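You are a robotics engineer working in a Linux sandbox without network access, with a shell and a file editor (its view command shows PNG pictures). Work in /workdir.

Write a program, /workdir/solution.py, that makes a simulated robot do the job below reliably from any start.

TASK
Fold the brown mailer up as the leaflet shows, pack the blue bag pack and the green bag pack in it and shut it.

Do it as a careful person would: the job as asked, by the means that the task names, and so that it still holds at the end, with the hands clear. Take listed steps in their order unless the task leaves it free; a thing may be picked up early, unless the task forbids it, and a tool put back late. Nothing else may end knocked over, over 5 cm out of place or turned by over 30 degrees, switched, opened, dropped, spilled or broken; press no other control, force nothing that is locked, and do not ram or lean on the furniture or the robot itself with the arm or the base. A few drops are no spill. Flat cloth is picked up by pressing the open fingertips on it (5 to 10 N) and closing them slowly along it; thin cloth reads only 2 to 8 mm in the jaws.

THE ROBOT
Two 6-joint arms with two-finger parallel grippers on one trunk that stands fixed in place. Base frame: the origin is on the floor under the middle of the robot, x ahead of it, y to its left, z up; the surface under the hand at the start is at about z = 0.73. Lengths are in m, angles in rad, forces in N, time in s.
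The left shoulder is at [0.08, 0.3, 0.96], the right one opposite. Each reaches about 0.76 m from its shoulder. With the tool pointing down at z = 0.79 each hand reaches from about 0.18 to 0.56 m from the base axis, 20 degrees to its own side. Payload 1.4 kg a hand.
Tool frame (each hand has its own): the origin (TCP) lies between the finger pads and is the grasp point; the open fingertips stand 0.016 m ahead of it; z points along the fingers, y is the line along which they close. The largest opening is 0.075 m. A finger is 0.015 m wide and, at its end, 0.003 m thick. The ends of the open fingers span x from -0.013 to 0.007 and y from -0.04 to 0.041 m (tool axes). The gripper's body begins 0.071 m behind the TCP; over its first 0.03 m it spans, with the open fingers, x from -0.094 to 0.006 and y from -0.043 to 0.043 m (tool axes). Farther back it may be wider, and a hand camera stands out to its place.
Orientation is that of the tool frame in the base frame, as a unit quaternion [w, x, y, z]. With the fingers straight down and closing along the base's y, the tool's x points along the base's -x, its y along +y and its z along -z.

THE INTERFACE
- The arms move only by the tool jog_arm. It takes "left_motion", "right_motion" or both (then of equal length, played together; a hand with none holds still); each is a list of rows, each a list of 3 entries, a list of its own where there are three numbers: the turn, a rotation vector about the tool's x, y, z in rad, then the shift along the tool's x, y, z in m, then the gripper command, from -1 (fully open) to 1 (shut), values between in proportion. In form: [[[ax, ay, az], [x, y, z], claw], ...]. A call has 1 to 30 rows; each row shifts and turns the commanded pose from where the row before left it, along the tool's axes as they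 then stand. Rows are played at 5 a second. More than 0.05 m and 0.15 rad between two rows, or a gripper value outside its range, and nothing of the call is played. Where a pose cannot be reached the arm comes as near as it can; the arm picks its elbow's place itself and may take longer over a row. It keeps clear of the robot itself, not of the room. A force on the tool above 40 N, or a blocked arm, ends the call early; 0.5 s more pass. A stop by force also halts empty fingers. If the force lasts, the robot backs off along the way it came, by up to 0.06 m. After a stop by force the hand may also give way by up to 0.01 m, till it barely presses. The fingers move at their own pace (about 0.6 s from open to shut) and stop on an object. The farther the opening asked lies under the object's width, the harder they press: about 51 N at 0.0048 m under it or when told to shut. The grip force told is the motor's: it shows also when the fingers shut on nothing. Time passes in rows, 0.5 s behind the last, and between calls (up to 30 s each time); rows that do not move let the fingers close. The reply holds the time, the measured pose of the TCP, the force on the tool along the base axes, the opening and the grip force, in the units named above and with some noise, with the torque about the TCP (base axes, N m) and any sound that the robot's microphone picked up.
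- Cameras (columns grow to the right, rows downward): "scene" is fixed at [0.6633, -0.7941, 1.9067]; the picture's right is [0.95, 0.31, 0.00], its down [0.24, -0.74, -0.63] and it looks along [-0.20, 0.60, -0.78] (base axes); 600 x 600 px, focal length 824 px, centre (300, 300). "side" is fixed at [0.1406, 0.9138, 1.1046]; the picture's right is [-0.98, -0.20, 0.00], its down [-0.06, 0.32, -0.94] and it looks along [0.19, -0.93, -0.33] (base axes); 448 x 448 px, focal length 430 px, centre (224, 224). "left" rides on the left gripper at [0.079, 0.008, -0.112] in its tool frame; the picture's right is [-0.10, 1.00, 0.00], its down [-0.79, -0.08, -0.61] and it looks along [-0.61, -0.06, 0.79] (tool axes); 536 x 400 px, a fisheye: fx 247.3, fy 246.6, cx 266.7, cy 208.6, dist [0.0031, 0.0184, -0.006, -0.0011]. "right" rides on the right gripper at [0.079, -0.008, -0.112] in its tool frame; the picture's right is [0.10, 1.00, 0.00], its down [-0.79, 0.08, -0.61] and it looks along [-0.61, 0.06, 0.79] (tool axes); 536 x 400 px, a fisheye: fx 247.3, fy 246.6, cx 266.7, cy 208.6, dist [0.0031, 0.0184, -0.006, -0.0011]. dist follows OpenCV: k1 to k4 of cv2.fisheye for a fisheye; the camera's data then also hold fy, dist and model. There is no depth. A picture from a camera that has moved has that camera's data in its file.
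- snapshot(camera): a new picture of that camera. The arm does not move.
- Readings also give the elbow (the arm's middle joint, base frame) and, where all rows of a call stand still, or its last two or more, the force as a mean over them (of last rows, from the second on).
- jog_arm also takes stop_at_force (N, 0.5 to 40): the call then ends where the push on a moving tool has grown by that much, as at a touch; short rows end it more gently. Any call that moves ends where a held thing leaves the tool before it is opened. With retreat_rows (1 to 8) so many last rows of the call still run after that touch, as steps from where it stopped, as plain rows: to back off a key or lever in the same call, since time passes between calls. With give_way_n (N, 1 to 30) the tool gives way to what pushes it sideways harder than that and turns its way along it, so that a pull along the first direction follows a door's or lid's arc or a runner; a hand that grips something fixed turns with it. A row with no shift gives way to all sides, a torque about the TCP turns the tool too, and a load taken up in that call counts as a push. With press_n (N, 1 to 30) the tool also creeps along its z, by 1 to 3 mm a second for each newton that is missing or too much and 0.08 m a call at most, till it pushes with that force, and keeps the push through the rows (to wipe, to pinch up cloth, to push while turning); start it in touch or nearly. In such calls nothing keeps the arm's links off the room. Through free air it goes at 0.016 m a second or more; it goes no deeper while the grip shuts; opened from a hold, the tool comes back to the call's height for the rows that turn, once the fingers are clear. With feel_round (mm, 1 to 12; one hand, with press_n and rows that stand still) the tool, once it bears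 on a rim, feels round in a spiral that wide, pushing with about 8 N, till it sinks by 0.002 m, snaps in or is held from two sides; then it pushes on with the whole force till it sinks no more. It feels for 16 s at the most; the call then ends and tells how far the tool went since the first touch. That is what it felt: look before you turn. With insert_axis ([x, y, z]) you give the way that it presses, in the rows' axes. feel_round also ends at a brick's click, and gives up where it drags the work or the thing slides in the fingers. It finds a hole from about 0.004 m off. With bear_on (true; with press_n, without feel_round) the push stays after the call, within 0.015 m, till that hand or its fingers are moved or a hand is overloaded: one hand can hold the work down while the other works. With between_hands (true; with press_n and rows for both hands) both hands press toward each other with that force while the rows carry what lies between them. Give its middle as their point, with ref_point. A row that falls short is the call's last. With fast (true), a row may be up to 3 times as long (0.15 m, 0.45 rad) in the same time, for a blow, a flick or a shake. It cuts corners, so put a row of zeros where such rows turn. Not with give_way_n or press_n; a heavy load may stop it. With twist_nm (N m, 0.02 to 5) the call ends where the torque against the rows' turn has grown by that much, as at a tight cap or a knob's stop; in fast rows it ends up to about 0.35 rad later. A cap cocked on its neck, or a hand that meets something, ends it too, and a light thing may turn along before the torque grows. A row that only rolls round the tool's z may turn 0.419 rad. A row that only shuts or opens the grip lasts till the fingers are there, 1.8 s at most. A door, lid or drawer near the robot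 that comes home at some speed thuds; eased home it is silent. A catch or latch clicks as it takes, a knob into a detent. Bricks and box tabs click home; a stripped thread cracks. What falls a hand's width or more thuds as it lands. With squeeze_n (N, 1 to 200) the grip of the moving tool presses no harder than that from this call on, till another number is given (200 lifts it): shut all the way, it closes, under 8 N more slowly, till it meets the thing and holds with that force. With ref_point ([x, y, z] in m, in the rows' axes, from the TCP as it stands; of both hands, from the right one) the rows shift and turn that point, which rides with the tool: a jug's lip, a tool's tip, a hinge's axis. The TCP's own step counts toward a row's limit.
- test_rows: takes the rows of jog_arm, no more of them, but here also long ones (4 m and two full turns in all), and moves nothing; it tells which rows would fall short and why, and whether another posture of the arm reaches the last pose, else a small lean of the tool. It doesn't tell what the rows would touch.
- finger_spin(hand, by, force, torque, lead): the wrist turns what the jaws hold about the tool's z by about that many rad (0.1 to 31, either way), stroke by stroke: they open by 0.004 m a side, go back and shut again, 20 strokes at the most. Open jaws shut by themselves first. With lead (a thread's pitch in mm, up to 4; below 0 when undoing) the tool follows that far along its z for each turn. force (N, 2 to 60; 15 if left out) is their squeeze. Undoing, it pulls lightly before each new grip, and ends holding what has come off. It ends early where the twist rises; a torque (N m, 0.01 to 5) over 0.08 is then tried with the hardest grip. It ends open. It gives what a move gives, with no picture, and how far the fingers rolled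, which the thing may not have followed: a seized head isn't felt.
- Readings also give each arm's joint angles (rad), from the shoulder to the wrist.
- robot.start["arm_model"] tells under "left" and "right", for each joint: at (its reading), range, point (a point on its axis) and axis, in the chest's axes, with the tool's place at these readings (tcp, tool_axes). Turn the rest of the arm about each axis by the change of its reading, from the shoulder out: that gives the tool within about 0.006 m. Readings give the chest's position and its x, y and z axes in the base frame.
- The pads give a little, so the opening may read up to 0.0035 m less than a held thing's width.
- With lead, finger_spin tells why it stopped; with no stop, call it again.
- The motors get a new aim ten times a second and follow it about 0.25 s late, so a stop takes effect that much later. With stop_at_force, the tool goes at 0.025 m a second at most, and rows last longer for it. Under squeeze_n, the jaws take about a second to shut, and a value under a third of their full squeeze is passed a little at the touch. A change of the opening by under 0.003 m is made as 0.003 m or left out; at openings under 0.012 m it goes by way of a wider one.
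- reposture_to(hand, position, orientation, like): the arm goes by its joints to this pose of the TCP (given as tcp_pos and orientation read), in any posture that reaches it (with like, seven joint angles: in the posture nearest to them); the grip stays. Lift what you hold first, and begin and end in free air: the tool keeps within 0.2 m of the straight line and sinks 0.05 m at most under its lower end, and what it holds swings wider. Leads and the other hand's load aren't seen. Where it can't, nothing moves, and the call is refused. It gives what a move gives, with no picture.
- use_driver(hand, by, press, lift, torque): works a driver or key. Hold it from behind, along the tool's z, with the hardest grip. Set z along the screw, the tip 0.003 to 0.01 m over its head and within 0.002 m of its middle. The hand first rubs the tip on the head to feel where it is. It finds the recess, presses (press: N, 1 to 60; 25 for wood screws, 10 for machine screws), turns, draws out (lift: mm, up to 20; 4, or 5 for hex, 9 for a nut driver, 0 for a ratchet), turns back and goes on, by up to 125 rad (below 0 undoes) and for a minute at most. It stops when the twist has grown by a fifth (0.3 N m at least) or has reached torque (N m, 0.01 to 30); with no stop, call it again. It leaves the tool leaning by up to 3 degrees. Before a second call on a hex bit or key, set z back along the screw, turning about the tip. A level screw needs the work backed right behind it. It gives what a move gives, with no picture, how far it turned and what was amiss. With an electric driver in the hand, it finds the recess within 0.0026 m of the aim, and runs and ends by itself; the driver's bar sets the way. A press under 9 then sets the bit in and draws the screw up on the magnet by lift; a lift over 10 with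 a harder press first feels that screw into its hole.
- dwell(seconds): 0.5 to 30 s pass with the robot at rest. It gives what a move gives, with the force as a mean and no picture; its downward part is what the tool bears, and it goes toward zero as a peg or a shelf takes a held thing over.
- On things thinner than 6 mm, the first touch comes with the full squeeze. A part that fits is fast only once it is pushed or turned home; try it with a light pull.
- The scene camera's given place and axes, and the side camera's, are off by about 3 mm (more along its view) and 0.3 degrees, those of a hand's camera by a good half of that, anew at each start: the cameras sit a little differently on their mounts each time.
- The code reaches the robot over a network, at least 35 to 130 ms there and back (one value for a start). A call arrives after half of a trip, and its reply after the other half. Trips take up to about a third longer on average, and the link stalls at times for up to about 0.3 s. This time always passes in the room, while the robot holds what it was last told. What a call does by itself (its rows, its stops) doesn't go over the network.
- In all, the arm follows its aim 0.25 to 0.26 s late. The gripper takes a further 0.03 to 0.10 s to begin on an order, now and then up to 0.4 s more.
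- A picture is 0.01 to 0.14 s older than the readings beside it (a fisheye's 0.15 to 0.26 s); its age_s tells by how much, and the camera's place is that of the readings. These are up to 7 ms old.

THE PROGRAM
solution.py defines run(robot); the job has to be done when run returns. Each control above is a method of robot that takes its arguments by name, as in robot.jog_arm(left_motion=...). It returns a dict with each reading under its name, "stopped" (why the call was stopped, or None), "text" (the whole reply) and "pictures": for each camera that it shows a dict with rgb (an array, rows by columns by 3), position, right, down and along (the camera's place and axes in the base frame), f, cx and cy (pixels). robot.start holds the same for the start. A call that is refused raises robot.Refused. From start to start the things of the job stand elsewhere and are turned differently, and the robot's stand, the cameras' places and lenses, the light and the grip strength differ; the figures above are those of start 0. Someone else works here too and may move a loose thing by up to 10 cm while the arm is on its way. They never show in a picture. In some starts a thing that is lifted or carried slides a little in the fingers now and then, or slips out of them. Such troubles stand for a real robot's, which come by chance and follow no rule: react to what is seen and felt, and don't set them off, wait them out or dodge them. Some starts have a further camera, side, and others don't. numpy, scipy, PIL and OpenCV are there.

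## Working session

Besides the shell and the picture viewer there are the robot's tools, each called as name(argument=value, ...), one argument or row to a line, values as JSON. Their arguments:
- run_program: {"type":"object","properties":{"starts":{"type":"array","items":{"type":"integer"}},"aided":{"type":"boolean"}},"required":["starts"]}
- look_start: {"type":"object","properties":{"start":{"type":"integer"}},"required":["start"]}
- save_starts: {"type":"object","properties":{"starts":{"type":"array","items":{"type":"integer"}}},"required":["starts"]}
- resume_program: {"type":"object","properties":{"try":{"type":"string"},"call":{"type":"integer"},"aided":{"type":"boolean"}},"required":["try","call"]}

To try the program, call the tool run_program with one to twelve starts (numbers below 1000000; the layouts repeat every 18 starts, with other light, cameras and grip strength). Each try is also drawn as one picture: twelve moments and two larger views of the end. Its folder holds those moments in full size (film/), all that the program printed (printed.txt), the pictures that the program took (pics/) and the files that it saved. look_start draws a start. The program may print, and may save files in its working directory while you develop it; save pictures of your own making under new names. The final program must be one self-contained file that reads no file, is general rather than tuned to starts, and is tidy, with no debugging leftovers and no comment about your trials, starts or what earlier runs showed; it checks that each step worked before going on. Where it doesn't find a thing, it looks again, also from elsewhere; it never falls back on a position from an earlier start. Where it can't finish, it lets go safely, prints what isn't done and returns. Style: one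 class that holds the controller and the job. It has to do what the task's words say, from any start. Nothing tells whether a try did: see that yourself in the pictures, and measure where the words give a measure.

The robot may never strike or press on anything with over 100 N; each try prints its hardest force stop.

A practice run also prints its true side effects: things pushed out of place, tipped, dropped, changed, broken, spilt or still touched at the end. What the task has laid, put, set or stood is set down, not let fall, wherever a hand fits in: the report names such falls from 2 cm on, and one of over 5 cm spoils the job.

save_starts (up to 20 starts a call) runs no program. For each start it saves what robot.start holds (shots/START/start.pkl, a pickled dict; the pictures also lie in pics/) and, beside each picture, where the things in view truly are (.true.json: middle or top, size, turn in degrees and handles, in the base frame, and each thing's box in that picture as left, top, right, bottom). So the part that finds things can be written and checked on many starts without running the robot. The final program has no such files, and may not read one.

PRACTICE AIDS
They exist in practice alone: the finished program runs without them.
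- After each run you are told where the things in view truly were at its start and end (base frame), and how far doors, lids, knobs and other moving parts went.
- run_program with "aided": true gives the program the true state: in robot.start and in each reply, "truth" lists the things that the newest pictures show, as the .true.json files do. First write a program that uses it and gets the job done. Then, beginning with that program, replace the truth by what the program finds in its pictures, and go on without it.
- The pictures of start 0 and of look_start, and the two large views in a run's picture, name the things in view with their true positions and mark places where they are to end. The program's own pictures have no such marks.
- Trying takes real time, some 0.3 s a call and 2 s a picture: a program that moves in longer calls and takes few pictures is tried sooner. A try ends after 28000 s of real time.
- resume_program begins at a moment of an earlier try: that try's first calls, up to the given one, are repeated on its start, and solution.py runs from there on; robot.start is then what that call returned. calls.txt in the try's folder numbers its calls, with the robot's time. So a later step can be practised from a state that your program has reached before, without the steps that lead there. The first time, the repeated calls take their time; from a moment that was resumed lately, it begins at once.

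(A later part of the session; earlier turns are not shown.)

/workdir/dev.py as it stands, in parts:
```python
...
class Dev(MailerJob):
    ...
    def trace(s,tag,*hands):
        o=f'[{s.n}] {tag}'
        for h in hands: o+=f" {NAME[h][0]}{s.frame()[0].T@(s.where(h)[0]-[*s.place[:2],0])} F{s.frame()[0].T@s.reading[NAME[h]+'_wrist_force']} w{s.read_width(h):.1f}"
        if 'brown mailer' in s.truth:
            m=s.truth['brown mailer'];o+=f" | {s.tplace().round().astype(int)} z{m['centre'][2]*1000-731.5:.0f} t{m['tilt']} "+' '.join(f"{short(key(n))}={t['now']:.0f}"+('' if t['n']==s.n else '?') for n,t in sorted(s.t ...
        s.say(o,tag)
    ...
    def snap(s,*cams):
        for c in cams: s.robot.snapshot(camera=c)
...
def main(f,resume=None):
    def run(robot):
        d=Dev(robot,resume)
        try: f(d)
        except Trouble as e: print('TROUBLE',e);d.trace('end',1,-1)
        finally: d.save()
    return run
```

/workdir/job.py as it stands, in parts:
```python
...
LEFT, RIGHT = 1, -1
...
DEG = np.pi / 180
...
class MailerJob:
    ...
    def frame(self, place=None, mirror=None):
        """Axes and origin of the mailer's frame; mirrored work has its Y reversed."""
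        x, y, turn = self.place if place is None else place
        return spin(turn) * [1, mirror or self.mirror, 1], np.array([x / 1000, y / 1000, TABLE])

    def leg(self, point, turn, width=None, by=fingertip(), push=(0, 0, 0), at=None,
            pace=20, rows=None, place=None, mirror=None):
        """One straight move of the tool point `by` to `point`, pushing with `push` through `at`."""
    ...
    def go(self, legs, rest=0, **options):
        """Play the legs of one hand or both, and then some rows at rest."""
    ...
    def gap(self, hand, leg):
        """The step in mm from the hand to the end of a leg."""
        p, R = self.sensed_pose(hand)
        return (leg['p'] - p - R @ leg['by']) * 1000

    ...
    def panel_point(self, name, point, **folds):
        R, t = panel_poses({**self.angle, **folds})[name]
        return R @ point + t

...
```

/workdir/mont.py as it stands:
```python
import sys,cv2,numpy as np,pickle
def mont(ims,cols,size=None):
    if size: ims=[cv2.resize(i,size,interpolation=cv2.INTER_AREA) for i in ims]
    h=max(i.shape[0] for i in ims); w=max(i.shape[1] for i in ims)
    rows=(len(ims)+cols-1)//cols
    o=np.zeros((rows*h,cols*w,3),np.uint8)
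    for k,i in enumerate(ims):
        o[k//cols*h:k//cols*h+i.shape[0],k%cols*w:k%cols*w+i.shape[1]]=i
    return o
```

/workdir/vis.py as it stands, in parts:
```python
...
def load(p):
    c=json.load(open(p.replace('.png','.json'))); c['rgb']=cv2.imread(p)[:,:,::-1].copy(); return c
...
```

```bash
cd /workdir; cat src/3_survey.py; cat dev.py; cat build.py; cat whole.py; cat ed.py
```

```text
    # ---------------------------------------------------------------------- survey

    def find_room(self, views):
        """How far ahead the leaflet stands, from the brown drawings on it; sets the working depth."""
        grid = plan_grid(4, self.place[0], 1000, 400)
        on_blank = flat_shape((grid - [*self.place[:2], 0]) @ spin(self.place[2]), 25)
        brown = cv2.erode(np.uint8(self.card_map(views, grid) > 0.5), np.ones((3, 3))) & ~on_blank
        rows = np.flatnonzero(np.cumsum(brown.sum(1)) > 12)
        self.limit = grid[rows[0], 0, 0] - 20 if len(rows) else self.blank_middle()[0] + 260
        self.depth = float(np.interp(self.limit, (640, 690, 800, 840), (400, 435, 435, 465)))

    def blank_middle(self):
        return self.place[:2] + spin(self.place[2])[:2] @ BLANK_MIDDLE

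    def find_blank(self):
        """Set the flat blank's place from new pictures; if it is hidden, move the arms and look again."""
        for y in (400, 520, 250, 400):
            views = [self.picture('scene')]
            place, _, share, count = self.fit_place(views, self.search_flat(views), self.angle, (8, 5, 3, 2, 2))
            self.report('blank', place, share, count)
            if share > 0.6 and count > 100:
                self.place = place
                return views
            self.go({hand: self.free((300, hand * y, 230), (0,)) for hand in NAME}, rest=2)
        raise Trouble('the flat mailer is not found')

    def calibrate(self, hand, turns):
        """Learn an arm's errors from pictures of the blank, taken with the hand in several attitudes."""
        x, y = self.blank_middle()
        x, y = np.clip(x - 20, 340, self.limit - 190), y + hand * 30
        azimuth = np.arctan2(y - hand * 300, x - 80) / DEG

        def pose(heel, roll, pitch):
            legs = [self.free(np.array([x, y, 100]) - back * spin(azimuth)[:, 0],
                              (azimuth + hand * heel * share, hand * roll * share, pitch), 75)
                    for share in (1, 0.8, 0.6, 0.4) for back in (0, 40, 80, 120, 160)]
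            return next((leg for leg in legs if self.ease(hand, leg) > 0.15), legs[-1])

        self.sightings[hand] = []
        for turn in turns + [None]:
            self.go({hand: pose(*turn) if turn else self.aside(hand)}, rest=4)
            view = self.picture(NAME[hand])
            seen, share, count = self.fit_camera(view, (24, 17, 12, 8, 5, 3, 2, 2)[2 * (len(self.sightings[hand]) > 1):])
            self.report('camera', seen.origin - view.origin, rotvec(seen.axes @ view.axes.T) / DEG, share, count)
            if share > 0.6 and count > 60:
                self.sightings[hand].append((view.arm, seen.origin, seen.axes))
                self.refit_arm(hand)
        return len(self.sightings[hand]) > 0.75 * len(turns)

    def refit_arm(self, hand):
        """Fit the arm's errors to its sightings; straight ahead of its shoulder it reads nearly true."""
        ahead = np.array([0.4, hand * 0.3, 0.85])
        q = self.unchain(self.links[hand], ahead, DOWN)

        def misses(error):
            parts = [(error - ERROR_MEAN) / ERROR_SPREAD, (self.true_pose(hand, q, error)[0] - ahead) / 0.004]
            for arm, origin, axes in self.sightings[hand]:
                p, R = self.camera_pose(*arm, error)
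                parts += [(p - origin) / 0.7, rotvec(R @ axes.T) / (0.2 * DEG)]
            return np.concatenate(parts)

        for _ in range(2):
            miss, slope = jacobian(misses, self.error[hand], ERROR_SPREAD)
            self.error[hand] = self.error[hand] - ERROR_SPREAD * np.linalg.lstsq(slope, miss, rcond=None)[0]

    def calibrate_arms(self, turns):
        """Calibrate both arms against the scene camera; repeat it if the blank was moved meanwhile."""
        for _ in range(3):
            before = self.place
            good = [self.calibrate(hand, turns) for hand in NAME]
            self.find_blank()
            if all(good) and np.abs(self.place - before).max() < 2:
                return
        raise Trouble('the hand cameras do not agree with the scene camera')

    def survey(self):
        self.park(LEFT, RIGHT)
        self.find_room(self.find_blank())
        self.calibrate_arms(SURVEY_TURNS[:3])

    def drag_blank(self, goal):
        """Press the blank with both hands and slide it toward `goal`."""
        grid = plan_grid(10, -110, 270, 210).reshape(-1, 3)
        grid = grid[flat_shape(grid, -22)]
        places = np.linspace(self.place, goal, 13)
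        halfway = grid @ spin(places[6, 2]).T + [*places[6, :2], 0]
        middle = halfway.mean(0)
        hover, stroke = {}, {}
        for hand in NAME:
            point = grid[np.argmin(np.hypot(1.5 * (halfway[:, 0] - self.depth - 10), halfway[:, 1] - middle[1] - hand * 170))]
            path = [spin(place[2]) @ point + [*place[:2], 3] for place in places]
            turn, press = (-hand * 65, 0, -25), np.array([0, 0, -8.0])
            hover[hand] = self.free(path[0] + [0, 0, 40], turn, 0)
            stroke[hand] = ([self.spot(path[0], turn, rows=5), self.spot(path[0], turn, push=press, rows=3)] +
                            [self.spot(b, turn, push=press + 4.5 * (b - a) / (np.linalg.norm(b - a) + 0.3), rows=1)
                             for a, b in zip(path, path[1:])] +
                            [self.spot(path[-1], turn, push=press, rows=2), self.spot(path[-1], turn, rows=2),
                             self.spot(path[-1] + [0, 0, 40], turn, rows=3), self.aside(hand)])
        self.go(hover)
        self.go(stroke)

    def align_blank(self):
        """Bring the blank before the robot, its lid ahead and to one side."""
        self.park(LEFT, RIGHT)
        self.find_blank()
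        side = LEFT if wrap(self.place[2]) > 0 else RIGHT
        goal = np.array([self.depth, -side * 40, side * 62])
        outline = self.rims(np.zeros(3), self.angle)[0]
        for _ in range(16):
            turn = wrap(goal[2] - self.place[2])
            if abs(turn) < 5 and np.abs(goal - self.place)[:2].max() < 18:
                self.mirror = side
                return
            heading = self.place[2] + np.clip(turn, -35, 35)
            shift = goal[:2] + spin(goal[2])[:2] @ BLANK_MIDDLE - self.blank_middle()
            x, y = self.blank_middle() + np.clip(shift, -70, 70) - spin(heading)[:2] @ BLANK_MIDDLE
            x = min(x, max(self.limit, self.depth + 225) - (outline @ spin(heading)[0]).max())
            self.drag_blank((x, y, heading))
            self.find_blank()
        raise Trouble('the mailer cannot be brought before the robot')

    # ----------------------------------------------------------------------- packs

    def find_pack(self, name, hand):
        """Search the table for a pack, first on one hand's side, and return its place."""
        views, height = [], 200 + self.angle['back'] / 2
        for side, x, y in ((hand, 420, 350), (hand, 290, 400), (hand, 450, 170), (-hand, 420, 350), (-hand, 290, 400)):
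            self.go({side: self.free((x, side * y, height), (0, 0, -8), 75), -side: self.aside(-side)}, rest=3)
            for camera in (NAME[side], 'scene'):
                views.append(self.picture(camera))
                place, score = self.search_pack(name, views[-1])
                self.report('pack', name, place, score)
                if score > 0.62:
                    return place
        place, score = max((self.search_pack(name, view, top=45, half=12) for view in views), key=lambda found: found[1])
        self.report('edge', name, place, score)
        if score > 0.5:
            self.topple_pack(place)
        raise Trouble(f'the {name} pack is not found lying flat')

    def topple_pack(self, place):
        """Lay a pack that stands on its edge flat again, toward the middle of the table."""
        hand, top, across = LEFT if place[1] > 0 else RIGHT, np.r_[place[:2], 40], spin(place[2])[:, 1]
        across *= np.sign(across[:2] @ ((self.depth, hand * 300) - place[:2]))
        turn = self.pack_grasp(hand, place)[1]
        self.go({hand: self.free(top - 40 * across + [0, 0, 50], turn, 0), -hand: self.aside(-hand)})
        self.go({hand: [self.spot(top - 40 * across, turn), self.spot(top + 25 * across, turn, pace=6),
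                        self.spot(top + 25 * across + [0, 0, 50], turn)]})

    def pack_grasp(self, hand, place):
        """How easily the jaws lie across a pack, and the best attitude for it."""
        return max((min(0.25, *(self.ease(hand, self.spot((*place[:2], z), (heel, 0, pitch), 75)) for z in (4, 70))) -
                    abs(pitch + 20) / 300, (wrap(heel), 0, pitch))
                   for heel in (place[2], place[2] + 180) for pitch in (-30, -20, -5, 10))

    def grip_pack(self, name, hand, place):
        """Come down on a pack, looking at it on the way, and close the jaws on it.

        Returns the grip's place and attitude, and how far toward the hand's heel the pack's middle lies."""
        def sight(height, **more):
            point = np.r_[place[:2], height]
            self.go({hand: dict(self.spot(point, turn, 75), **more)}, rest=4)
            seen, score = self.search_pack(name, self.picture(NAME[hand]), place)
            self.report('near', name, seen, score)
            return seen, score, point - self.where(hand)[0]

        for _ in range(6):
            ease, turn = self.pack_grasp(hand, place)
            if ease < 0.08:
                self.shove_pack(hand, place)
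                place = self.find_pack(name, hand)
                continue
            seen, score, _ = sight(70, swing=True, pace=0.035)
            if score < 0.58 or np.hypot(*(seen - place)[:2]) > 20:
                place = seen if score >= 0.58 else self.find_pack(name, hand)
                continue
            place, turn = seen, (turn[0] + wrap(2 * (seen[2] - turn[0])) / 2, *turn[1:])
            seen, score, miss = sight(32, pace=0.01)
            point = np.r_[place[:2] + np.clip(miss[:2], -12, 12), 0]
            if score > 0.4 and np.hypot(*(seen - place)[:2]) < 12:
                self.go({hand: self.spot(point + [0, 0, 5], turn, pace=6)}, rest=2)
                self.trace('astride', hand)
                if self.where(hand)[0][2] < 12:
                    self.go({hand: self.spot(point + [0, 0, 5], turn, 0, rows=7)}, squeeze_n=10)
                    self.trace('gripped', hand)
                    if 50 < self.read_width(hand) < 60:
                        return point, turn, (seen - self.where(hand)[0])[:2] @ spin(turn[0])[:2, 0]
            self.go({hand: [self.spot(*self.where(hand), 75, rows=4), self.spot(point + [0, 0, 70], turn)]}, squeeze_n=200)
        raise Trouble(f'the {name} pack cannot be gripped')

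    def shove_pack(self, hand, place):
        """Slide a pack that lies too near or too far for a grip toward an easy place, with the fingertips on it."""
        top, way = np.r_[place[:2], 17], np.r_[(400, hand * 330) - place[:2], 0]
        way /= np.linalg.norm(way)
        heel = np.arctan2(place[1] - hand * 300, place[0] - 80) / DEG
        turn = max(((heel + swerve, 0, pitch) for swerve in (0, -70, 70) for pitch in (-40, -10, 15)),
                   key=lambda turn: min(self.ease(hand, self.spot(top + [0, 0, z], turn, 0)) for z in (0, 40)))
        self.go({hand: self.free(top + [0, 0, 40], turn, 0)})
        self.go({hand: [self.spot(top, turn, pace=7), self.spot(top, turn, push=(0, 0, -5), rows=3),
                        self.spot(top + 70 * way, turn, push=2 * way - [0, 0, 5], pace=10),
                        self.spot(top + 70 * way + [0, 0, 60], turn)]})

    def move_pack_aside(self, name, hand):
        """Lay a pack well to the side, where the folding does not reach it and a hand takes it easily."""
        place = self.find_pack(name, hand)
        hand = LEFT if place[1] > 0 else RIGHT
        goal = np.array([self.depth - 25, hand * 470, 0])
        if any(np.hypot(*(goal - other)[:2]) < 130 for other in self.packs.values()):
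            goal += [120, -hand * 40, 0]
        for _ in range(4):
            if abs(place[1]) > 400 and place[0] < goal[0] + 60 and self.pack_grasp(hand, place)[0] > 0.2:
                self.packs[name] = place
                return
            point, turn, _ = self.grip_pack(name, hand, place)
            final = (0, 0, turn[2])
            self.go({hand: [self.spot(point + [0, 0, 15], turn), self.spot(goal + [0, 0, 15], final),
                            self.spot(goal + [0, 0, 4], final, pace=7)]}, rest=1)
            self.trace('aside', hand)
            self.go({hand: [self.spot(goal + [0, 0, 4], final, 75, rows=4), self.spot(goal + [0, 0, 70], final)]},
                    rest=3, squeeze_n=200)
            place, score = self.search_pack(name, self.picture(NAME[hand]), goal * [1, 1, 0])
            self.report('laid', name, place, score)
            if score < 0.58:
                place = self.find_pack(name, hand)
        raise Trouble(f'the {name} pack cannot be moved aside')
"""dev harness: truth, marks, logs"""
import numpy as np,pickle,re
from job import *
np.set_printoptions(precision=1,suppress=True,linewidth=200)
def key(n):
    w=n.split()[2:]
    s={'left':1,'right':-1}.get(w[0])
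    if s: return ({'front ear':'front ear','back ear':'back ear','outer wall':'outer','wall top':'top','inner wall':'inner','lid wing':'wing'}[' '.join(w[1:])],s)
    return w[0]
def short(k): return k if isinstance(k,str) else 'LR'[k[1]<0]+''.join(w[0] for w in k[0].split())
class Spy:
    def __init__(s,robot,job): s.r=robot;s.j=job;s.start=robot.start;s.Refused=robot.Refused
    def __getattr__(s,name):
        def f(**k):
            r=getattr(s.r,name)(**k);j=s.j
            j.n+=1;j.note(r)
            e=dict(kind=name,n=j.n,r={a:b for a,b in r.items() if a not in('pictures','truth')},truth=dict(j.truth),target=dict(j.target),error=dict(j.error),place=j.place.copy(),angle=dict(j.angle),st={a:(b.copy() if isinstance(b,(dict,set)) else b) for a,b in j.__dict__.items() if a not in('robot','log','reading','sounds')})
            if name=='snapshot': e.update(c=k['camera'],cam=r['pictures'][k['camera']],r={a:b for a,b in j.reading.items() if a not in('pictures','truth')},kind='snap')
            j.log.append(e)
            if r.get('stopped') or any('out of reach' in a for a in r): j.say(f"STOP {j.n} {r['stopped']} {[(a,r[a]) for a in r if 'out of reach' in a]}")
            for a in r:
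                if 'sound' in a or 'hear' in a: j.say(f'SOUND {j.n} {r[a]}')
            return r
        return f
class Dev(MailerJob):
    DRY=False
    def __init__(s,robot,resume=None):
        s.n=0;s.truth={};s.log=[]
        if resume:
            if isinstance(resume[1],int):
                e=[e for e in pickle.load(open(f'/workdir/runs/{resume[0]}/log.pkl','rb'))['log'] if e['n']==resume[1]][0];st=dict(e['st'],reading=e['r'],sounds=[])
                if e['kind']=='snap':
                    e=[e for e in pickle.load(open(f'/workdir/runs/{resume[0]}/log.pkl','rb'))['log'] if e['n']==resume[1]+1][0];st.update(place=e['st']['place'],angle=e['st']['angle'])
            else: st=pickle.load(open(f'/workdir/runs/{resume[0]}/state_{resume[1]}.pkl','rb'))
            if 'cmd' in st:
                robot.start['arm_model']=st['model'];MailerJob.__init__(s,robot)
                for h,n in NAME.items():
                    s.command[h]=st['cmd'][n];s.width[h]=(1-st['grip'][n])*37.5;s.error[h]=st['par'][n];s.target[h]=st['qc'][n];s.aim[h]=st['aim'][n];s.heading[h]=st['dir'][n];s.sightings[h]=st['obs'][n]
                s.n=st['n'];s.truth=st['truth']
            else: s.adrift=set();s.clicks=0;s.__dict__.update(st)
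            if not s.DRY and 'left_tcp_pos' in robot.start: s.reading=robot.start
        else: MailerJob.__init__(s,robot)
        s.robot=Spy(robot,s);s.note(robot.start)
    def note(s,r):
        t=r.get('truth')
        if t:
            for x in (t['things'] if isinstance(t,dict) else t): s.truth[x['name']]=dict(x,n=s.n)
    def tplace(s):
        m=s.truth['brown mailer'];return np.array([m['centre'][0]*1000,m['centre'][1]*1000,wrap(m['yaw']+90)])
    def tangles(s): return {key(n):t['now'] for n,t in s.truth.items() if 'now' in t}
    def cheat(s,*cams):
        for c in cams: s.robot.snapshot(camera=c)
        s.place=s.tplace();s.angle.update(s.tangles())
    def trace(s,tag,*hands):
        o=f'[{s.n}] {tag}'
        for h in hands: o+=f" {NAME[h][0]}{s.frame()[0].T@(s.where(h)[0]-[*s.place[:2],0])} F{s.frame()[0].T@s.reading[NAME[h]+'_wrist_force']} w{s.read_width(h):.1f}"
        if 'brown mailer' in s.truth:
            m=s.truth['brown mailer'];o+=f" | {s.tplace().round().astype(int)} z{m['centre'][2]*1000-731.5:.0f} t{m['tilt']} "+' '.join(f"{short(key(n))}={t['now']:.0f}"+('' if t['n']==s.n else '?') for n,t in sorted(s.truth.items()) if 'now' in t and abs(t['now'])>1.9 and not re.search(s.HIDE,n))
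        s.say(o,tag)
    def view(s,*a,**k): pass
    def withdraw(s):
        import sys
        s.say(f'[{s.n}] WITHDRAW {sys.exc_info()[1]}');MailerJob.withdraw(s)
    QUIET=();HIDE='xx'
    def report(s,tag,*a):
        if tag=='look':
            pl,an,sh,c,un=a;o=f'[{s.n}] look {pl} {sh:.2f} {c} '
            T=s.tangles() if 'brown mailer' in s.truth else None
            if T is not None: o+=f"err {(pl-s.tplace()+180)%360-180} t{s.truth['brown mailer']['tilt']} "
            o+=' '.join(f'{short(k)}={v:.0f}'+(f"({T.get(k,0):.0f})" if T is not None else '') for k,v in an.items() if k in tuple(un)+s.loose or T is not None and abs(T.get(k,0)-v)>10)
            return s.say(o,tag)
        o=f'[{s.n}] {tag} '+' '.join(f'{x:.2f}' if isinstance(x,(float,np.floating)) else str(x) for x in a)
        if tag=='blank' and 'brown mailer' in s.truth: o+=f' err {(a[0]-s.tplace()+180)%360-180}'
        if tag in('pack','near','laid','inside') and a[0]+' bag pack' in s.truth:
            t=s.truth[a[0]+' bag pack'];o+=f" err {(a[1]-[t['centre'][0]*1000,t['centre'][1]*1000,t['yaw']]+90)%180-90}"
        s.say(o,tag)
    def say(s,o,tag=''):
        open('full.txt','a').write(o+'\n')
        if not(s.QUIET is True or tag in s.QUIET): print(o)
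    def snap(s,*cams):
        for c in cams: s.robot.snapshot(camera=c)
    def mark(s,name):
        st={k:v for k,v in s.__dict__.items() if k not in('robot','log')};st['reading']={k:v for k,v in s.reading.items() if k!='pictures'}
        pickle.dump(st,open(f'state_{name}.pkl','wb'));s.say(f"MARK {name} {s.n} t={s.reading.get('time_s')}",'mark')
    def save(s): pickle.dump(dict(log=s.log,links=s.links,truth=s.truth),open('log.pkl','wb'))
    def route(s,hand,legs):
        st=MailerJob.route(s,hand,legs)
        if st and not s.DRY:
            q=min((x[0] for x in st),key=lambda q:s.slack(hand,q))
            if s.slack(hand,q)<.01:
                import sys;f=sys._getframe(1);names=[]
                while f: names.append(f.f_code.co_name);f=f.f_back
                s.say(f'TIGHT {s.n} {NAME[hand]} {s.slack(hand,q):.2f} {np.array2string(q,precision=2)} {[n for n in names if n not in("go","<dictcomp>")][:2]}')
        return st
    def out_of_reach(s,routes):
        for h,st in routes.items():
            for i,x in enumerate(st):
                if s.slack(h,x[0])<-.05: (print if s.DRY else s.say)(f'REACH {s.n} {NAME[h]} {i} {len(st)} {np.array2string(x[0],precision=2)}');break
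        if not s.DRY: raise Trouble('reach')
def main(f,resume=None):
    def run(robot):
        d=Dev(robot,resume)
        try: f(d)
        except Trouble as e: print('TROUBLE',e);d.trace('end',1,-1)
        finally: d.save()
    return run
import glob
open('/workdir/job.py','w').write(''.join(open(f).read() for f in sorted(glob.glob('/workdir/src/*.py'))))
import sys; sys.path.insert(0,'/workdir')
from dev import *
def f(d):
    d.QUIET=True
    d.work()
run=main(f)
def sub(f,a,b,n=1):
    f=f if '/' in f or '.' in f else __import__('glob').glob(f'src/{f}*')[0]
    s=open(f).read();assert s.count(a)==n,(f,a,s.count(a));open(f,'w').write(s.replace(a,b))
```

```bash
cd /workdir; cat cmp.py lg3.py; ls runs | tail -15; grep -n "tuck\|Setback\|look" runs/074_start51/full.txt | tail -30
```

```text
import sys,pickle,cv2,numpy as np
from mont import mont
# cmp.py cols scale crop(x0,y0,x1,y1) run:n ...
ims=[];c=[int(x) for x in sys.argv[3].split(',')];cache={}
for a in sys.argv[4:]:
    run,ns=a.split(':');run=run if 'start' in run else run[:3]+'_start'+run[3:]
    D={e['n']:e for e in pickle.load(open(f'runs/{run}/log.pkl','rb'))['log']}
    for n in ns.split(','):
        im=D[int(n)]['cam']['rgb'][c[1]:c[3],c[0]:c[2],::-1].copy();im=cv2.resize(im,None,fx=float(sys.argv[2]),fy=float(sys.argv[2]),interpolation=cv2.INTER_CUBIC)
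        im=(255*(im/255.)**.7).astype(np.uint8);cv2.putText(im,f'{run[9:]}:{n}',(5,22),0,.7,(0,0,255),2);ims.append(im)
cv2.imwrite('v/a.png',mont(ims,int(sys.argv[1])))
import pickle,sys,numpy as np
import build
from dev import *
D=pickle.load(open(f'runs/{sys.argv[1]}/log.pkl','rb'));h=sys.argv[4]
for e in D['log']:
    if int(sys.argv[2])<=e['n']<=int(sys.argv[3]) and e['kind']!='snap':
        r=e['r'];T={short(key(n)):t['now'] for n,t in e['truth'].items() if 'now' in t and t['n']==e['n']}
        print(e['n'],r['time_s'],np.array(r[h+'_tcp_pos'])*1000,r[h+'_wrist_force'],r[h+'_grip_width'],r[h+'_finger_force'],*[f'{k}={T.get(k)}' for k in sys.argv[5:]],r.get('heard',''))
070_start29
070_start47
071_start40
072_start40
073_start40
074_start38
074_start39
074_start40
074_start41
074_start46
074_start47
074_start48
074_start49
074_start50
074_start51
93:[228] look [433.8  -1.3  -0.5] 0.91 333 err [-3.2 -1.3  0.5] t0 back=88(88)
100:[243] look [429.4  -3.    0.9] 0.86 272 err [-2.6 -1.  -0.1] t0 back=90(89) Lo=89(90)
102:[249] look [429.   -2.6   0.7] 0.92 474 err [-3.  -0.6 -0.3] t0 lid=1(0)
104:[259] look [445.9  37.8  50.2] 0.85 445 err [-4.1 -2.2 -0.8] t0 lid=0(0)
111:[275] look [447.2  40.5  49.8] 0.84 443 err [-3.8  0.5 -0.2] t0 lid=1(0)
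114:[285] look [440.2   1.1   0.6] 0.92 474 err [-2.8 -0.9 -0.4] t0 lid=1(-0)
116:[295] look [438.8 -39.6 -49.6] 0.87 472 err [-3.2 -2.6  0.4] t0 lid=1(-0)
123:[311] look [439.3 -40.7 -49.4] 0.86 468 err [-3.7 -2.7  0.6] t0 lid=1(-0)
126:[319] look [421.1  -2.3  -0.7] 0.90 275 err [-2.9 -1.3  0.3] t0 lid=1(-0)
129:[329] look [420.1  -1.7  -0. ] 0.86 273 err [-2.9 -1.7 -0. ] t0 lid=0(-1) Lw=103(104)
131:[335] look [419.  -2.   0.] 0.89 468 err [-3. -1.  0.] t0 lid=0(-1)
133:[343] look [420.1  -4.1   0.1] 0.93 247 err [-2.9  0.9 -0.9] t0 lid=0(-1)
136:[353] look [419.5  -2.5  -0.3] 0.87 241 err [-2.5  2.5 -0.3] t0 lid=0(-1) Rw=99(104)
138:[361] look [449.3 -50.6 100.8] 0.88 425 err [-3.7 -1.6  0.8] t0 lid=0(-1)
139:[363] grip tuck flap r[ 52.9  26.4 195.5] F[0.3 1.2 4.2] w2.2 | [453 -49 101] z-0 t0 back=90 front=90 Lbe=90 Lfe=90 Li=98 Lw=103 Lo=90 Lt=82 Rbe=90? Rfe=90? Ri=98? Rw=103 Ro=90? Rt=81
140:[365] tuck bent r[ 34.7  35.7 124.4] F[-0.1  0.4  2.3] w2.8 | [443  19  83] z14 t8 back=91 front=90 Lbe=90 Lfe=90 Li=98 Lw=103 Lo=90 Lt=82 lid=58 Rbe=90? Rfe=90? Ri=98? Rw=103 Ro=90? Rt=81 tuck=18
141:[371] look [473.5   8.2  86.9] 0.82 433 err [-3.5 -1.8 -0.1] t0 lid=23(26) tuck=24(14)
142:[372] grip tuck flap r[ -9.3  25.6 175.6] F[-2.7  3.  -0.2] w2.2 | [476  13  86] z0 t0 back=90 front=90 Lbe=90 Lfe=90 Li=98 Lw=103 Lo=90 Lt=82 lid=26 Rbe=90? Rfe=90? Ri=98? Rw=103 Ro=90? Rt=81 tuck=20
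143:[375] tuck bent r[ 26.3  30.8 114.6] F[-1.   1.1  4.1] w2.2 | [474 101  82] z10 t6 back=91 front=90 Lbe=90 Lfe=90 Li=98 Lw=103 Lo=90 Lt=82 lid=68 Rbe=90? Rfe=90? Ri=98? Rw=103 Ro=90? Rt=81 tuck=8
144:[381] look [479.6  71.8  84.3] 0.78 429 err [-3.4 -2.2  0.3] t0 lid=32(32) tuck=17(12)
145:[383] grip tuck flap r[-24.7  24.3 171.4] F[-4.2  2.9  0.8] w2.0 | [483  76  83] z2 t1 back=90 front=90 Lbe=90 Lfe=90 Li=98 Lw=103 Lo=90 Lt=82 lid=34 Rbe=90? Rfe=90? Ri=98? Rw=103 Ro=90? Rt=81 tuck=13
146:[386] tuck bent r[22.2 30.7 97.2] F[-1.4  0.6  3.6] w2.2 | [482 176  81] z12 t7 back=90? front=91 Lbe=90 Lfe=90 Li=98 Lw=103 Lo=90 Lt=82 lid=82 Rbe=90? Rfe=90? Ri=98 Rw=103 Ro=90? Rt=81 tuck=-8
147:[392] look [485.9 155.5  82.6] 0.75 360 err [-3.1 -2.5 -0.4] t0 lid=38(38) tuck=13(4)
148:[394] grip tuck flap r[-35.   25.8 164.4] F[-4.8  3.1  0. ] w2.0 | [491 164  82] z0 t1 back=90 front=91 Lbe=90 Lfe=90 Li=98 Lw=103 Lo=90 Lt=82 lid=41 Rbe=90? Rfe=90? Ri=98? Rw=103 Ro=90? Rt=81 tuck=7
149:TIGHT 394 right -0.85 [ 0.95  1.7  -0.82  1.78  1.91  1.09] ['crease_tuck', 'fold']
152:[412] look [488.1 161.5  81.6] 0.78 383 err [-3.9 -2.5  0.6] t0 lid=42(41) tuck=4(4)
153:[414] grip tuck flap r[-38.7  24.2 164. ] F[-5.1  4.   0.2] w2.0 | [493 166  81] z0 t0 back=90 front=91 Lbe=90 Lfe=90 Li=98 Lw=103 Lo=90 Lt=82 lid=42 Rbe=90? Rfe=90? Ri=98? Rw=103 Ro=90? Rt=81 tuck=3
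154:TIGHT 414 right -1.19 [ 0.98  1.88 -1.16  2.09  1.99  1.1 ] ['crease_tuck', 'fold']
157:[432] look [488.8 162.1  81. ] 0.79 391 err [-4.2 -2.9  0. ] t0 lid=43(42) tuck=2(3)
158:[432] WITHDRAW the panel tuck does not stay folded
```

```bash
cd /workdir; grep -H "tuck bent\|grip tuck" runs/074_start*/full.txt runs/067_start*/full.txt | sed -e 's/back=\([0-9?]*\) front.*Lt=[0-9?]*/back=\1/' -e 's/Rbe.*Rt=[0-9?]*//' -e 's/runs.//' -e 's/.full.txt//' | cut -c1-170; python cmp.py 3 1.5 100,100,500,450 07451:365,375 07450:$(grep "tuck bent" runs/074_start50/full.txt | head -1 | sed 's/\[\([0-9]*\)\].*/\1/')
```

```text
074_start38:[481] grip tuck flap r[ 53.9  29.  197.3] F[0.5 1.  6.2] w1.9 | [439 -59 101] z0 t0 back=90 
074_start38:[483] tuck bent r[ 43.7  30.1 163.7] F[ 0.7  1.  10.1] w2.2 | [440 -65 100] z12 t13 back=90 lid=4  tuck=94
074_start39:[395] grip tuck flap r[ 51.6  31.7 195.8] F[0.6 1.5 3. ] w2.0 | [433 -57 100] z0 t0 back=90 
074_start39:[397] tuck bent r[ 38.8  31.3 162.3] F[ 0.3 -0.4  9.2] w2.0 | [434 -61  99] z10 t11 back=90 lid=5  tuck=91
074_start40:[392] grip tuck flap r[ 57.7  26.6 197.1] F[0.7 1.6 4. ] w2.1 | [444 -56  99] z0 t0 back=90 
074_start40:[394] tuck bent r[ 40.5  27.2 161.4] F[-0.   0.5  8.4] w2.1 | [444 -62  98] z10 t11 back=90 lid=4  tuck=92
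074_start41:[469] grip tuck flap r[ 51.6  29.5 194. ] F[0.7 1.6 4.2] w2.1 | [442 -53 100] z0 t0 back=90 
074_start41:[471] tuck bent r[ 41.   29.7 163.7] F[-0.3  0.1  9.6] w2.1 | [443 -58 100] z10 t12 back=90 lid=5  tuck=92
074_start46:[520] grip tuck flap r[ 57.6  29.5 194.4] F[0.2 1.2 3.9] w2.0 | [441 -49 101] z-0 t0 back=90 
074_start46:[522] tuck bent r[ 41.1  30.2 162. ] F[-0.4 -0.5  8.7] w2.2 | [442 -55 100] z10 t10 back=90 lid=4  tuck=90
074_start47:[352] grip tuck flap r[ 54.3  27.5 192.4] F[ 1.3 -0.   6. ] w2.1 | [437 -47 100] z-0 t0 back=90 
074_start47:[354] tuck bent r[ 45.6  28.2 161.9] F[0.1 0.1 9.1] w2.1 | [438 -53  99] z12 t13 back=90 lid=5  tuck=93
074_start48:[369] grip tuck flap r[ 50.8  28.5 193.2] F[ 2.4 -0.6  5.5] w2.2 | [441 -58 100] z-0 t0 back=90 lid=2 
074_start48:[371] tuck bent r[ 36.8  28.1 163.9] F[-0.3  2.1  9.6] w2.2 | [441 -63  99] z8 t9 back=90 lid=5  tuck=90
074_start49:[402] grip tuck flap r[ 53.4  28.2 190.7] F[0.1 1.  2.7] w2.2 | [447 -46 101] z0 t0 back=90 
074_start49:[404] tuck bent r[ 38.7  26.8 161. ] F[-0.2 -0.7  9.7] w2.2 | [448 -50 100] z8 t9 back=90 lid=5  tuck=89
074_start50:[458] grip tuck flap r[ 53.9  28.6 192.1] F[0.9 1.2 4.4] w2.0 | [436 -60 100] z-0 t0 back=90 
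074_start50:[460] tuck bent r[ 39.9  27.3 162.2] F[-0.2  0.   9.1] w2.3 | [436 -64  99] z8 t9 back=90 lid=5  tuck=89
074_start51:[363] grip tuck flap r[ 52.9  26.4 195.5] F[0.3 1.2 4.2] w2.2 | [453 -49 101] z-0 t0 back=90 
074_start51:[365] tuck bent r[ 34.7  35.7 124.4] F[-0.1  0.4  2.3] w2.8 | [443  19  83] z14 t8 back=91 lid=58  tuck=18
074_start51:[372] grip tuck flap r[ -9.3  25.6 175.6] F[-2.7  3.  -0.2] w2.2 | [476  13  86] z0 t0 back=90 lid=26  tuck=20
074_start51:[375] tuck bent r[ 26.3  30.8 114.6] F[-1.   1.1  4.1] w2.2 | [474 101  82] z10 t6 back=91 lid=68  tuck=8
074_start51:[383] grip tuck flap r[-24.7  24.3 171.4] F[-4.2  2.9  0.8] w2.0 | [483  76  83] z2 t1 back=90 lid=34  tuck=13
074_start51:[386] tuck bent r[22.2 30.7 97.2] F[-1.4  0.6  3.6] w2.2 | [482 176  81] z12 t7 back=90? lid=82  tuck=-8
074_start51:[394] grip tuck flap r[-35.   25.8 164.4] F[-4.8  3.1  0. ] w2.0 | [491 164  82] z0 t1 back=90 lid=41  tuck=7
074_start51:[414] grip tuck flap r[-38.7  24.2 164. ] F[-5.1  4.   0.2] w2.0 | [493 166  81] z0 t0 back=90 lid=42  tuck=3
067_start36:[390] grip tuck flap r[ 56.8  27.3 196.8] F[ 2.2 -0.3  6.7] w2.1 | [448 -54  99] z0 t0 back=90 
067_start36:[392] tuck bent r[ 39.1  26.7 161.7] F[-0.9  2.   8.8] w2.1 | [449 -59  98] z10 t11 back=90 lid=5  tuck=91
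067_start37:[383] grip tuck flap r[ 51.9  29.4 197.7] F[-0.2  2.3  4.2] w2.0 | [448 -53 102] z0 t0 back=90 
067_start37:[385] tuck bent r[ 43.5  30.1 163.7] F[0.5 1.9 9.9] w2.2 | [449 -58 101] z12 t14 back=90 lid=4  tuck=95
067_start42:[390] grip tuck flap r[ 53.8  33.8 199.2] F[0.5 1.6 4.1] w2.0 | [444 -59 101] z-0 t0 back=90  tuck=-2
067_start42:[392] tuck bent r[ 38.3  31.2 163.2] F[0.9 1.4 9.6] w2.1 | [447 -64 101] z12 t12 back=90 lid=5  tuck=92
067_start43:[376] grip tuck flap r[ 60.3  28.  199. ] F[-1.3  2.3  3.1] w2.1 | [452 -48 102] z-0 t0 back=90 
067_start43:[378] tuck bent r[ 43.   28.6 164.4] F[ 0.8  1.7 10.3] w2.1 | [452 -53  99] z12 t12 back=90 lid=5  tuck=93
067_start44:[392] grip tuck flap r[ 55.7  31.1 197.6] F[1.4 0.2 7.6] w2.0 | [448 -60 101] z0 t0 back=90 
067_start44:[394] tuck bent r[ 42.7  32.  163.9] F[-0.1  0.5 10.9] w2.0 | [449 -64 101] z12 t12 back=90 lid=5  tuck=92
067_start45:[423] grip tuck flap r[ 55.5  32.3 196.3] F[ 2.4 -0.5  5. ] w2.1 | [446 -57  99] z-0 t0 back=90 
067_start45:[425] tuck bent r[ 46.   33.  162.1] F[0.3 3.3 9.3] w2.1 | [448 -60 100] z12 t13 back=90 lid=5  tuck=94
```

View /workdir/v/a.png

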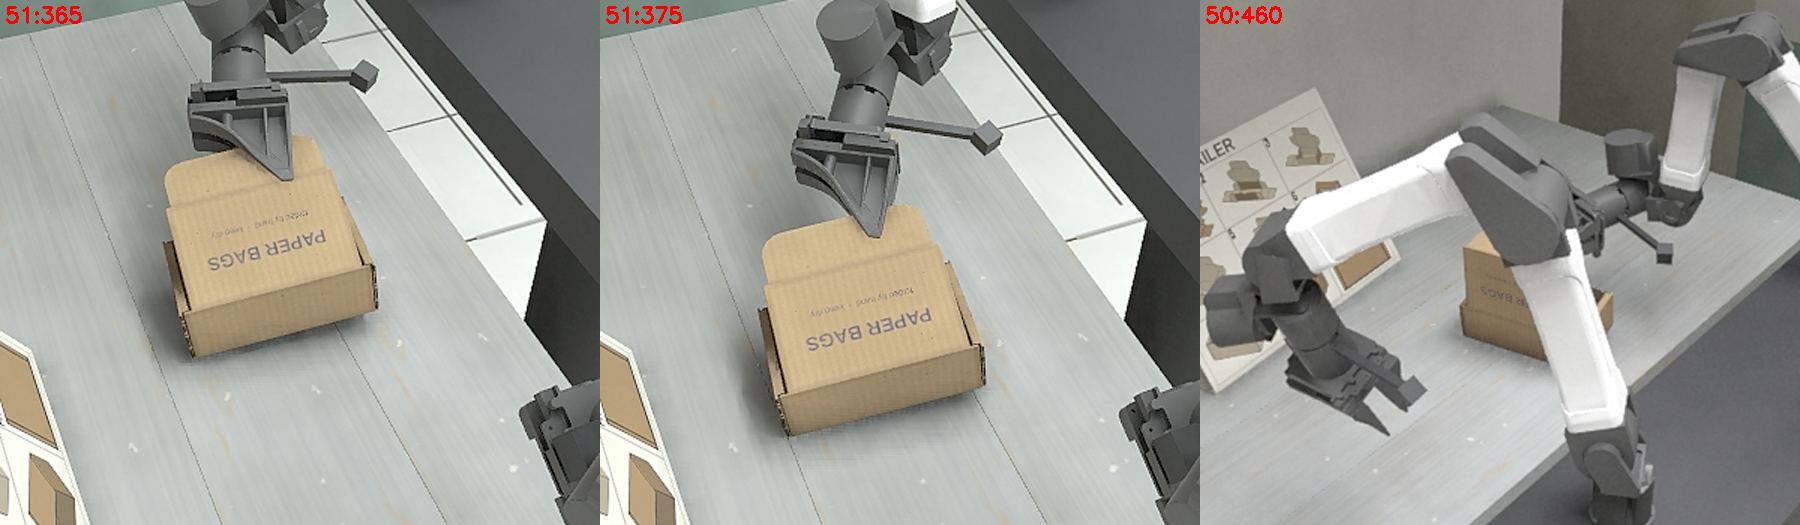

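```bash
cd /workdir; cat > solution.py <<'EOF'
import sys; sys.path.insert(0,'/workdir')
from dev import *
def f(d):
    self=d; d.HIDE='ear|inner|outer|wall top|wing'
    def jaws(fold, radius=32, width=0, press=0, lid=0, **more):
        point = self.panel_point('tuck', (217.4 + radius, 10 + radius * np.tan(28 * DEG), 0), lid=lid, tuck=fold)
        turn = (-90, fold + lid + self.angle['back'] - 90, -28)
        return self.leg(point, turn, width, push=(0, 0, -press), at=(20, 15, 0), **more)
    for fold in range(5,96,10):
        self.go({RIGHT: jaws(fold, press=8, lid=-fold / 10)})
        self.snap('scene')
        self.trace(f'fold {fold} gap {self.frame()[0].T@self.gap(RIGHT,jaws(fold,lid=-fold/10))}',RIGHT)
run=main(f,('074_start51',363))
EOF
```

```text
(no output)
```

resume_program(
  try="074_start51",
  call=363,
  aided=true,
)

```text
start 51: the program ran to its end; ended at 1017 s after 20 calls; force stops 0; side effects: order box lid is still touched; order box flap is still touched; picture: runs/075_start51/film.png
truly, at the start (base frame, m): brown mailer middle [0.39, 0.056, 0.731], turned -104.0 degrees; blue bag pack middle [0.593, 0.278, 0.738], turned 113.0 degrees; brown mailer inside top [0.394, 0.055, 0.733], turned -104.0 degrees; green bag pack middle [0.508, -0.186, 0.738], turned 145.0 degrees; brown mailer left inner wall middle [0.434, 0.239, 0.731], turned to 0.0 degrees (shut 90.0, open 0.0); brown mailer left front ear middle [0.337, 0.186, 0.731], turned to -0.0 degrees (shut 90.0, open 0.0); brown mailer right inner wall middle [0.346, -0.127, 0.731], turned to 0.0 degrees (shut 90.0, open 0.0); brown mailer left wall top middle [0.427, 0.208, 0.731], turned to 0.0 degrees (shut 90.0, open 0.0); brown mailer right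 wall top middle [0.354, -0.095, 0.731], turned to 0.0 degrees (shut 90.0, open 0.0); brown mailer left outer wall middle [0.419, 0.176, 0.731], turned to -0.0 degrees (shut 90.0, open 0.0); brown mailer right outer wall middle [0.361, -0.063, 0.731], turned to -0.0 degrees (shut 90.0, open 0.0)
truly, at the end (base frame, m): brown mailer middle [0.446, 0.008, 0.739], turned -5.0 degrees; blue bag pack middle [0.446, -0.002, 0.749], turned 178.0 degrees; brown mailer inside top [0.446, 0.012, 0.741], turned -5.0 degrees; green bag pack middle [0.454, 0.002, 0.766], turned -2.0 degrees; brown mailer tuck flap middle [0.451, -0.051, 0.863], turned to 26.9 degrees (shut 90.0, open 0.0); brown mailer left lid wing middle [0.375, 0.011, 0.818], turned to 103.3 degrees (shut 90.0, open 0.0); brown mailer lid middle [0.454, 0.017, 0.828], turned to 53.1 degrees (shut 90.0, open 0.0); brown mailer left wall top middle [0.361, 0.015, 0.806], turned to 81.6 degrees (shut 90.0, open 0.0); brown mailer front wall middle [0.444, -0.046, 0.768], turned to 90.3 degrees (shut 90.0, open 0.0); brown mailer left front ear middle [0.356, -0.015, 0.774], turned to 89.5 degrees (shut 90.0, open 0.0); brown mailer left inner wall middle [0.363, 0.015, 0.777], turned to 97.6 degrees (shut 90.0, open 0.0); brown mailer left outer wall middle [0.356, 0.015, 0.776], turned to 89.6 degrees (shut 90.0, open 0.0); brown mailer left back ear middle [0.361, 0.045, 0.774], turned to 89.5 degrees (shut 90.0, open 0.0); brown mailer right lid wing middle [0.528, -0.002, 0.805], turned to 103.2 degrees (shut 90.0, open 0.0); brown mailer back wall middle [0.453, 0.061, 0.769], turned to 91.3 degrees (shut 90.0, open 0.0); brown mailer right wall top middle [0.54, 0.0, 0.791], turned to 80.9 degrees (shut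 90.0, open 0.0)
truly, parts that move: brown mailer left inner wall turns from 90 (shut) to 0 (open) degrees: 0 at the start, -0.1 to 110.4 on the way, 97.6 at the end; brown mailer left front ear turns from 90 (shut) to 0 (open) degrees: -0 at the start, -19.1 to 142.7 on the way, 89.5 at the end; brown mailer right inner wall turns from 90 (shut) to 0 (open) degrees: 0 at the start, 0 to 109.2 on the way, 98.3 at the end; brown mailer left wall top turns from 90 (shut) to 0 (open) degrees: 0 at the start, 0 to 96 on the way, 81.6 at the end; brown mailer right wall top turns from 90 (shut) to 0 (open) degrees: 0 at the start, 0 to 98.1 on the way, 80.9 at the end; brown mailer left outer wall turns from 90 (shut) to 0 (open) degrees: -0 at the start, -0 to 90.4 on the way, 89.6 at the end; brown mailer right outer wall turns from 90 (shut) to 0 (open) degrees: -0 at the start, -0 to 90.4 on the way, 89.6 at the end; brown mailer left back ear turns from 90 (shut) to 0 (open) degrees: 0 at the start, -15.7 to 152 on the way, 89.5 at the end
```

```bash
cd /workdir; cat runs/075_start51/full.txt | cut -c1-200
```

```text
[365] fold 5 gap [5.3 1.4 0.5] r[ 50.5  25.7 196.3] F[ 2.3 -4.1  5.8] w2.2 | [453 -50 100] z0 t0 back=90 front=90
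[367] fold 15 gap [11.8 -0.3  0.7] r[ 40.8  27.3 195.3] F[ 1.7 -4.3  7.3] w2.2 | [451 -53  99] z-0 t0 back=90 front=90 lid=4 tuck=6
[369] fold 25 gap [18.3 -1.   0.3] r[ 31.3  28.  194.1] F[ 0.5 -1.6  7.7] w2.2 | [451 -54  98] z0 t0 back=90 front=90 lid=6 tuck=12
[371] fold 35 gap [18.7 -0.6 -0.2] r[ 28.3  27.6 192.4] F[-1.1 -0.1  7.4] w2.2 | [451 -53  98] z0 t1 back=90 front=90 lid=7 tuck=20
[373] fold 45 gap [13.2 -1.2 -0.7] r[ 31.5  28.2 189.8] F[-0.6 -1.6  7. ] w2.2 | [451 -53  98] z2 t3 back=90 front=90 lid=7 tuck=33
[375] fold 55 gap [ 7.2 -2.2  7.7] r[ 35.7  29.2 177.7] F[ 0.1 -1.3  6.5] w4.5 | [452 -54  99] z-0 t0 back=90 front=90 lid=6 tuck=39
[377] fold 65 gap [11.9 -7.9 20.6] r[ 29.7  35.  160.6] F[-1.3  2.1  7. ] w2.5 | [450 -47  94] z-0 t0 back=91 front=90 lid=15 tuck=39
[379] fold 75 gap [11.  -5.3 20.7] r[ 30.1  32.3 155.8] F[-2.4 -0.7  7.2] w2.5 | [452 -35  92] z-0 t0 back=91 front=90 lid=22 tuck=41
[381] fold 85 gap [10.8 -0.4 29.2] r[ 30.5  27.4 142.3] F[-0.8 -0.4  4.5] w2.5 | [455 -11  91] z0 t0 back=91 front=90 lid=37 tuck=34
[383] fold 95 gap [ 9.8 -5.7 37.2] r[ 32.4  32.7 129.1] F[-0.5  0.7  3.8] w2.5 | [446   8  85] z8 t5 back=91 front=90 lid=53 tuck=27
```

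```bash
cd /workdir; python lg3.py 075_start51 363 383 right lid tuck; python - <<'EOF'
import pickle
D=pickle.load(open('/workdir/runs/075_start51/log.pkl','rb'))
for e in D['log']:
    if e['n'] in(374,): print(e['r']['text'])
EOF
```

```text
364 1006.4 [407.2   2.1 947.8] [3.6, 3.0, 5.8] 0.0022 58.1 lid=1.9 tuck=0.9 
366 1007.5 [408.6 -10.  947.2] [3.9, 2.5, 7.3] 0.0022 57.9 lid=4.2 tuck=6.1 
368 1008.6 [410.2 -21.1 945.3] [1.5, 0.8, 7.7] 0.0022 58.4 lid=6.6 tuck=11.4 
370 1009.7 [410.8 -26.6 942.7] [0.3, -1.1, 7.4] 0.0022 58.7 lid=7.1 tuck=20.3 
372 1010.7 [409.9 -27.6 938.9] [1.7, -0.3, 7.0] 0.0022 58.1 lid=6.8 tuck=32.6 
374 1011.7 [409.1 -25.7 925.3] [1.3, 0.3, 6.5] 0.0045 3.1 lid=2.9 tuck=42.6 
376 1013.0 [404.  -34.4 906.6] [-1.8, -1.7, 7.0] 0.0025 58.1 lid=15.3 tuck=38.9 
378 1014.2 [405.7 -34.8 900.9] [1.1, -2.2, 7.2] 0.0025 58.3 lid=22.0 tuck=41.4 
380 1015.6 [408.2 -34.6 886.9] [0.5, -0.7, 4.5] 0.0025 57.5 lid=37.3 tuck=33.9 
382 1017.2 [402.3 -34.  874. ] [-0.6, -0.6, 3.8] 0.0025 57.7 lid=53.1 tuck=26.9 
time_s: 1011.7
left_tcp_pos: [0.3166, 0.3915, 0.9208]
left_orientation: [0.008, 0.004, 0.974, -0.224]
left_wrist_force: [-3.1, -1.3, -0.5]
left_ft_torque: [0.06, -0.03, -0.06]
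left_grip_width: 0.0297
left_finger_force: 0.0
left_joint angles: [-0.503, 0.358, 0.0, 1.71, 1.292, 1.171, -0.555]
left_elbow: [0.159, 0.3541, 1.2069]
right_tcp_pos: [0.4091, -0.0257, 0.9253]
right_orientation: [0.188, 0.037, 0.892, 0.409]
right_wrist_force: [1.3, 0.3, 6.5]
right_ft_torque: [-0.19, 0.03, 0.03]
right_grip_width: 0.0045
right_finger_force: 3.1
right_joint angles: [0.415, 0.26, 0.0, 2.077, -0.005, 1.038, 0.731]
right_elbow: [0.1401, -0.2639, 1.2151]
right joints allow a turn about the tool's z of: [1.222, -2.967]
chest position: [0.0002, -0.0001, 0.9599]
chest axes: [[1.0, 0.0, 0.0], [0.0, 1.0, 0.0], [0.0, 0.0, 1.0]]
```

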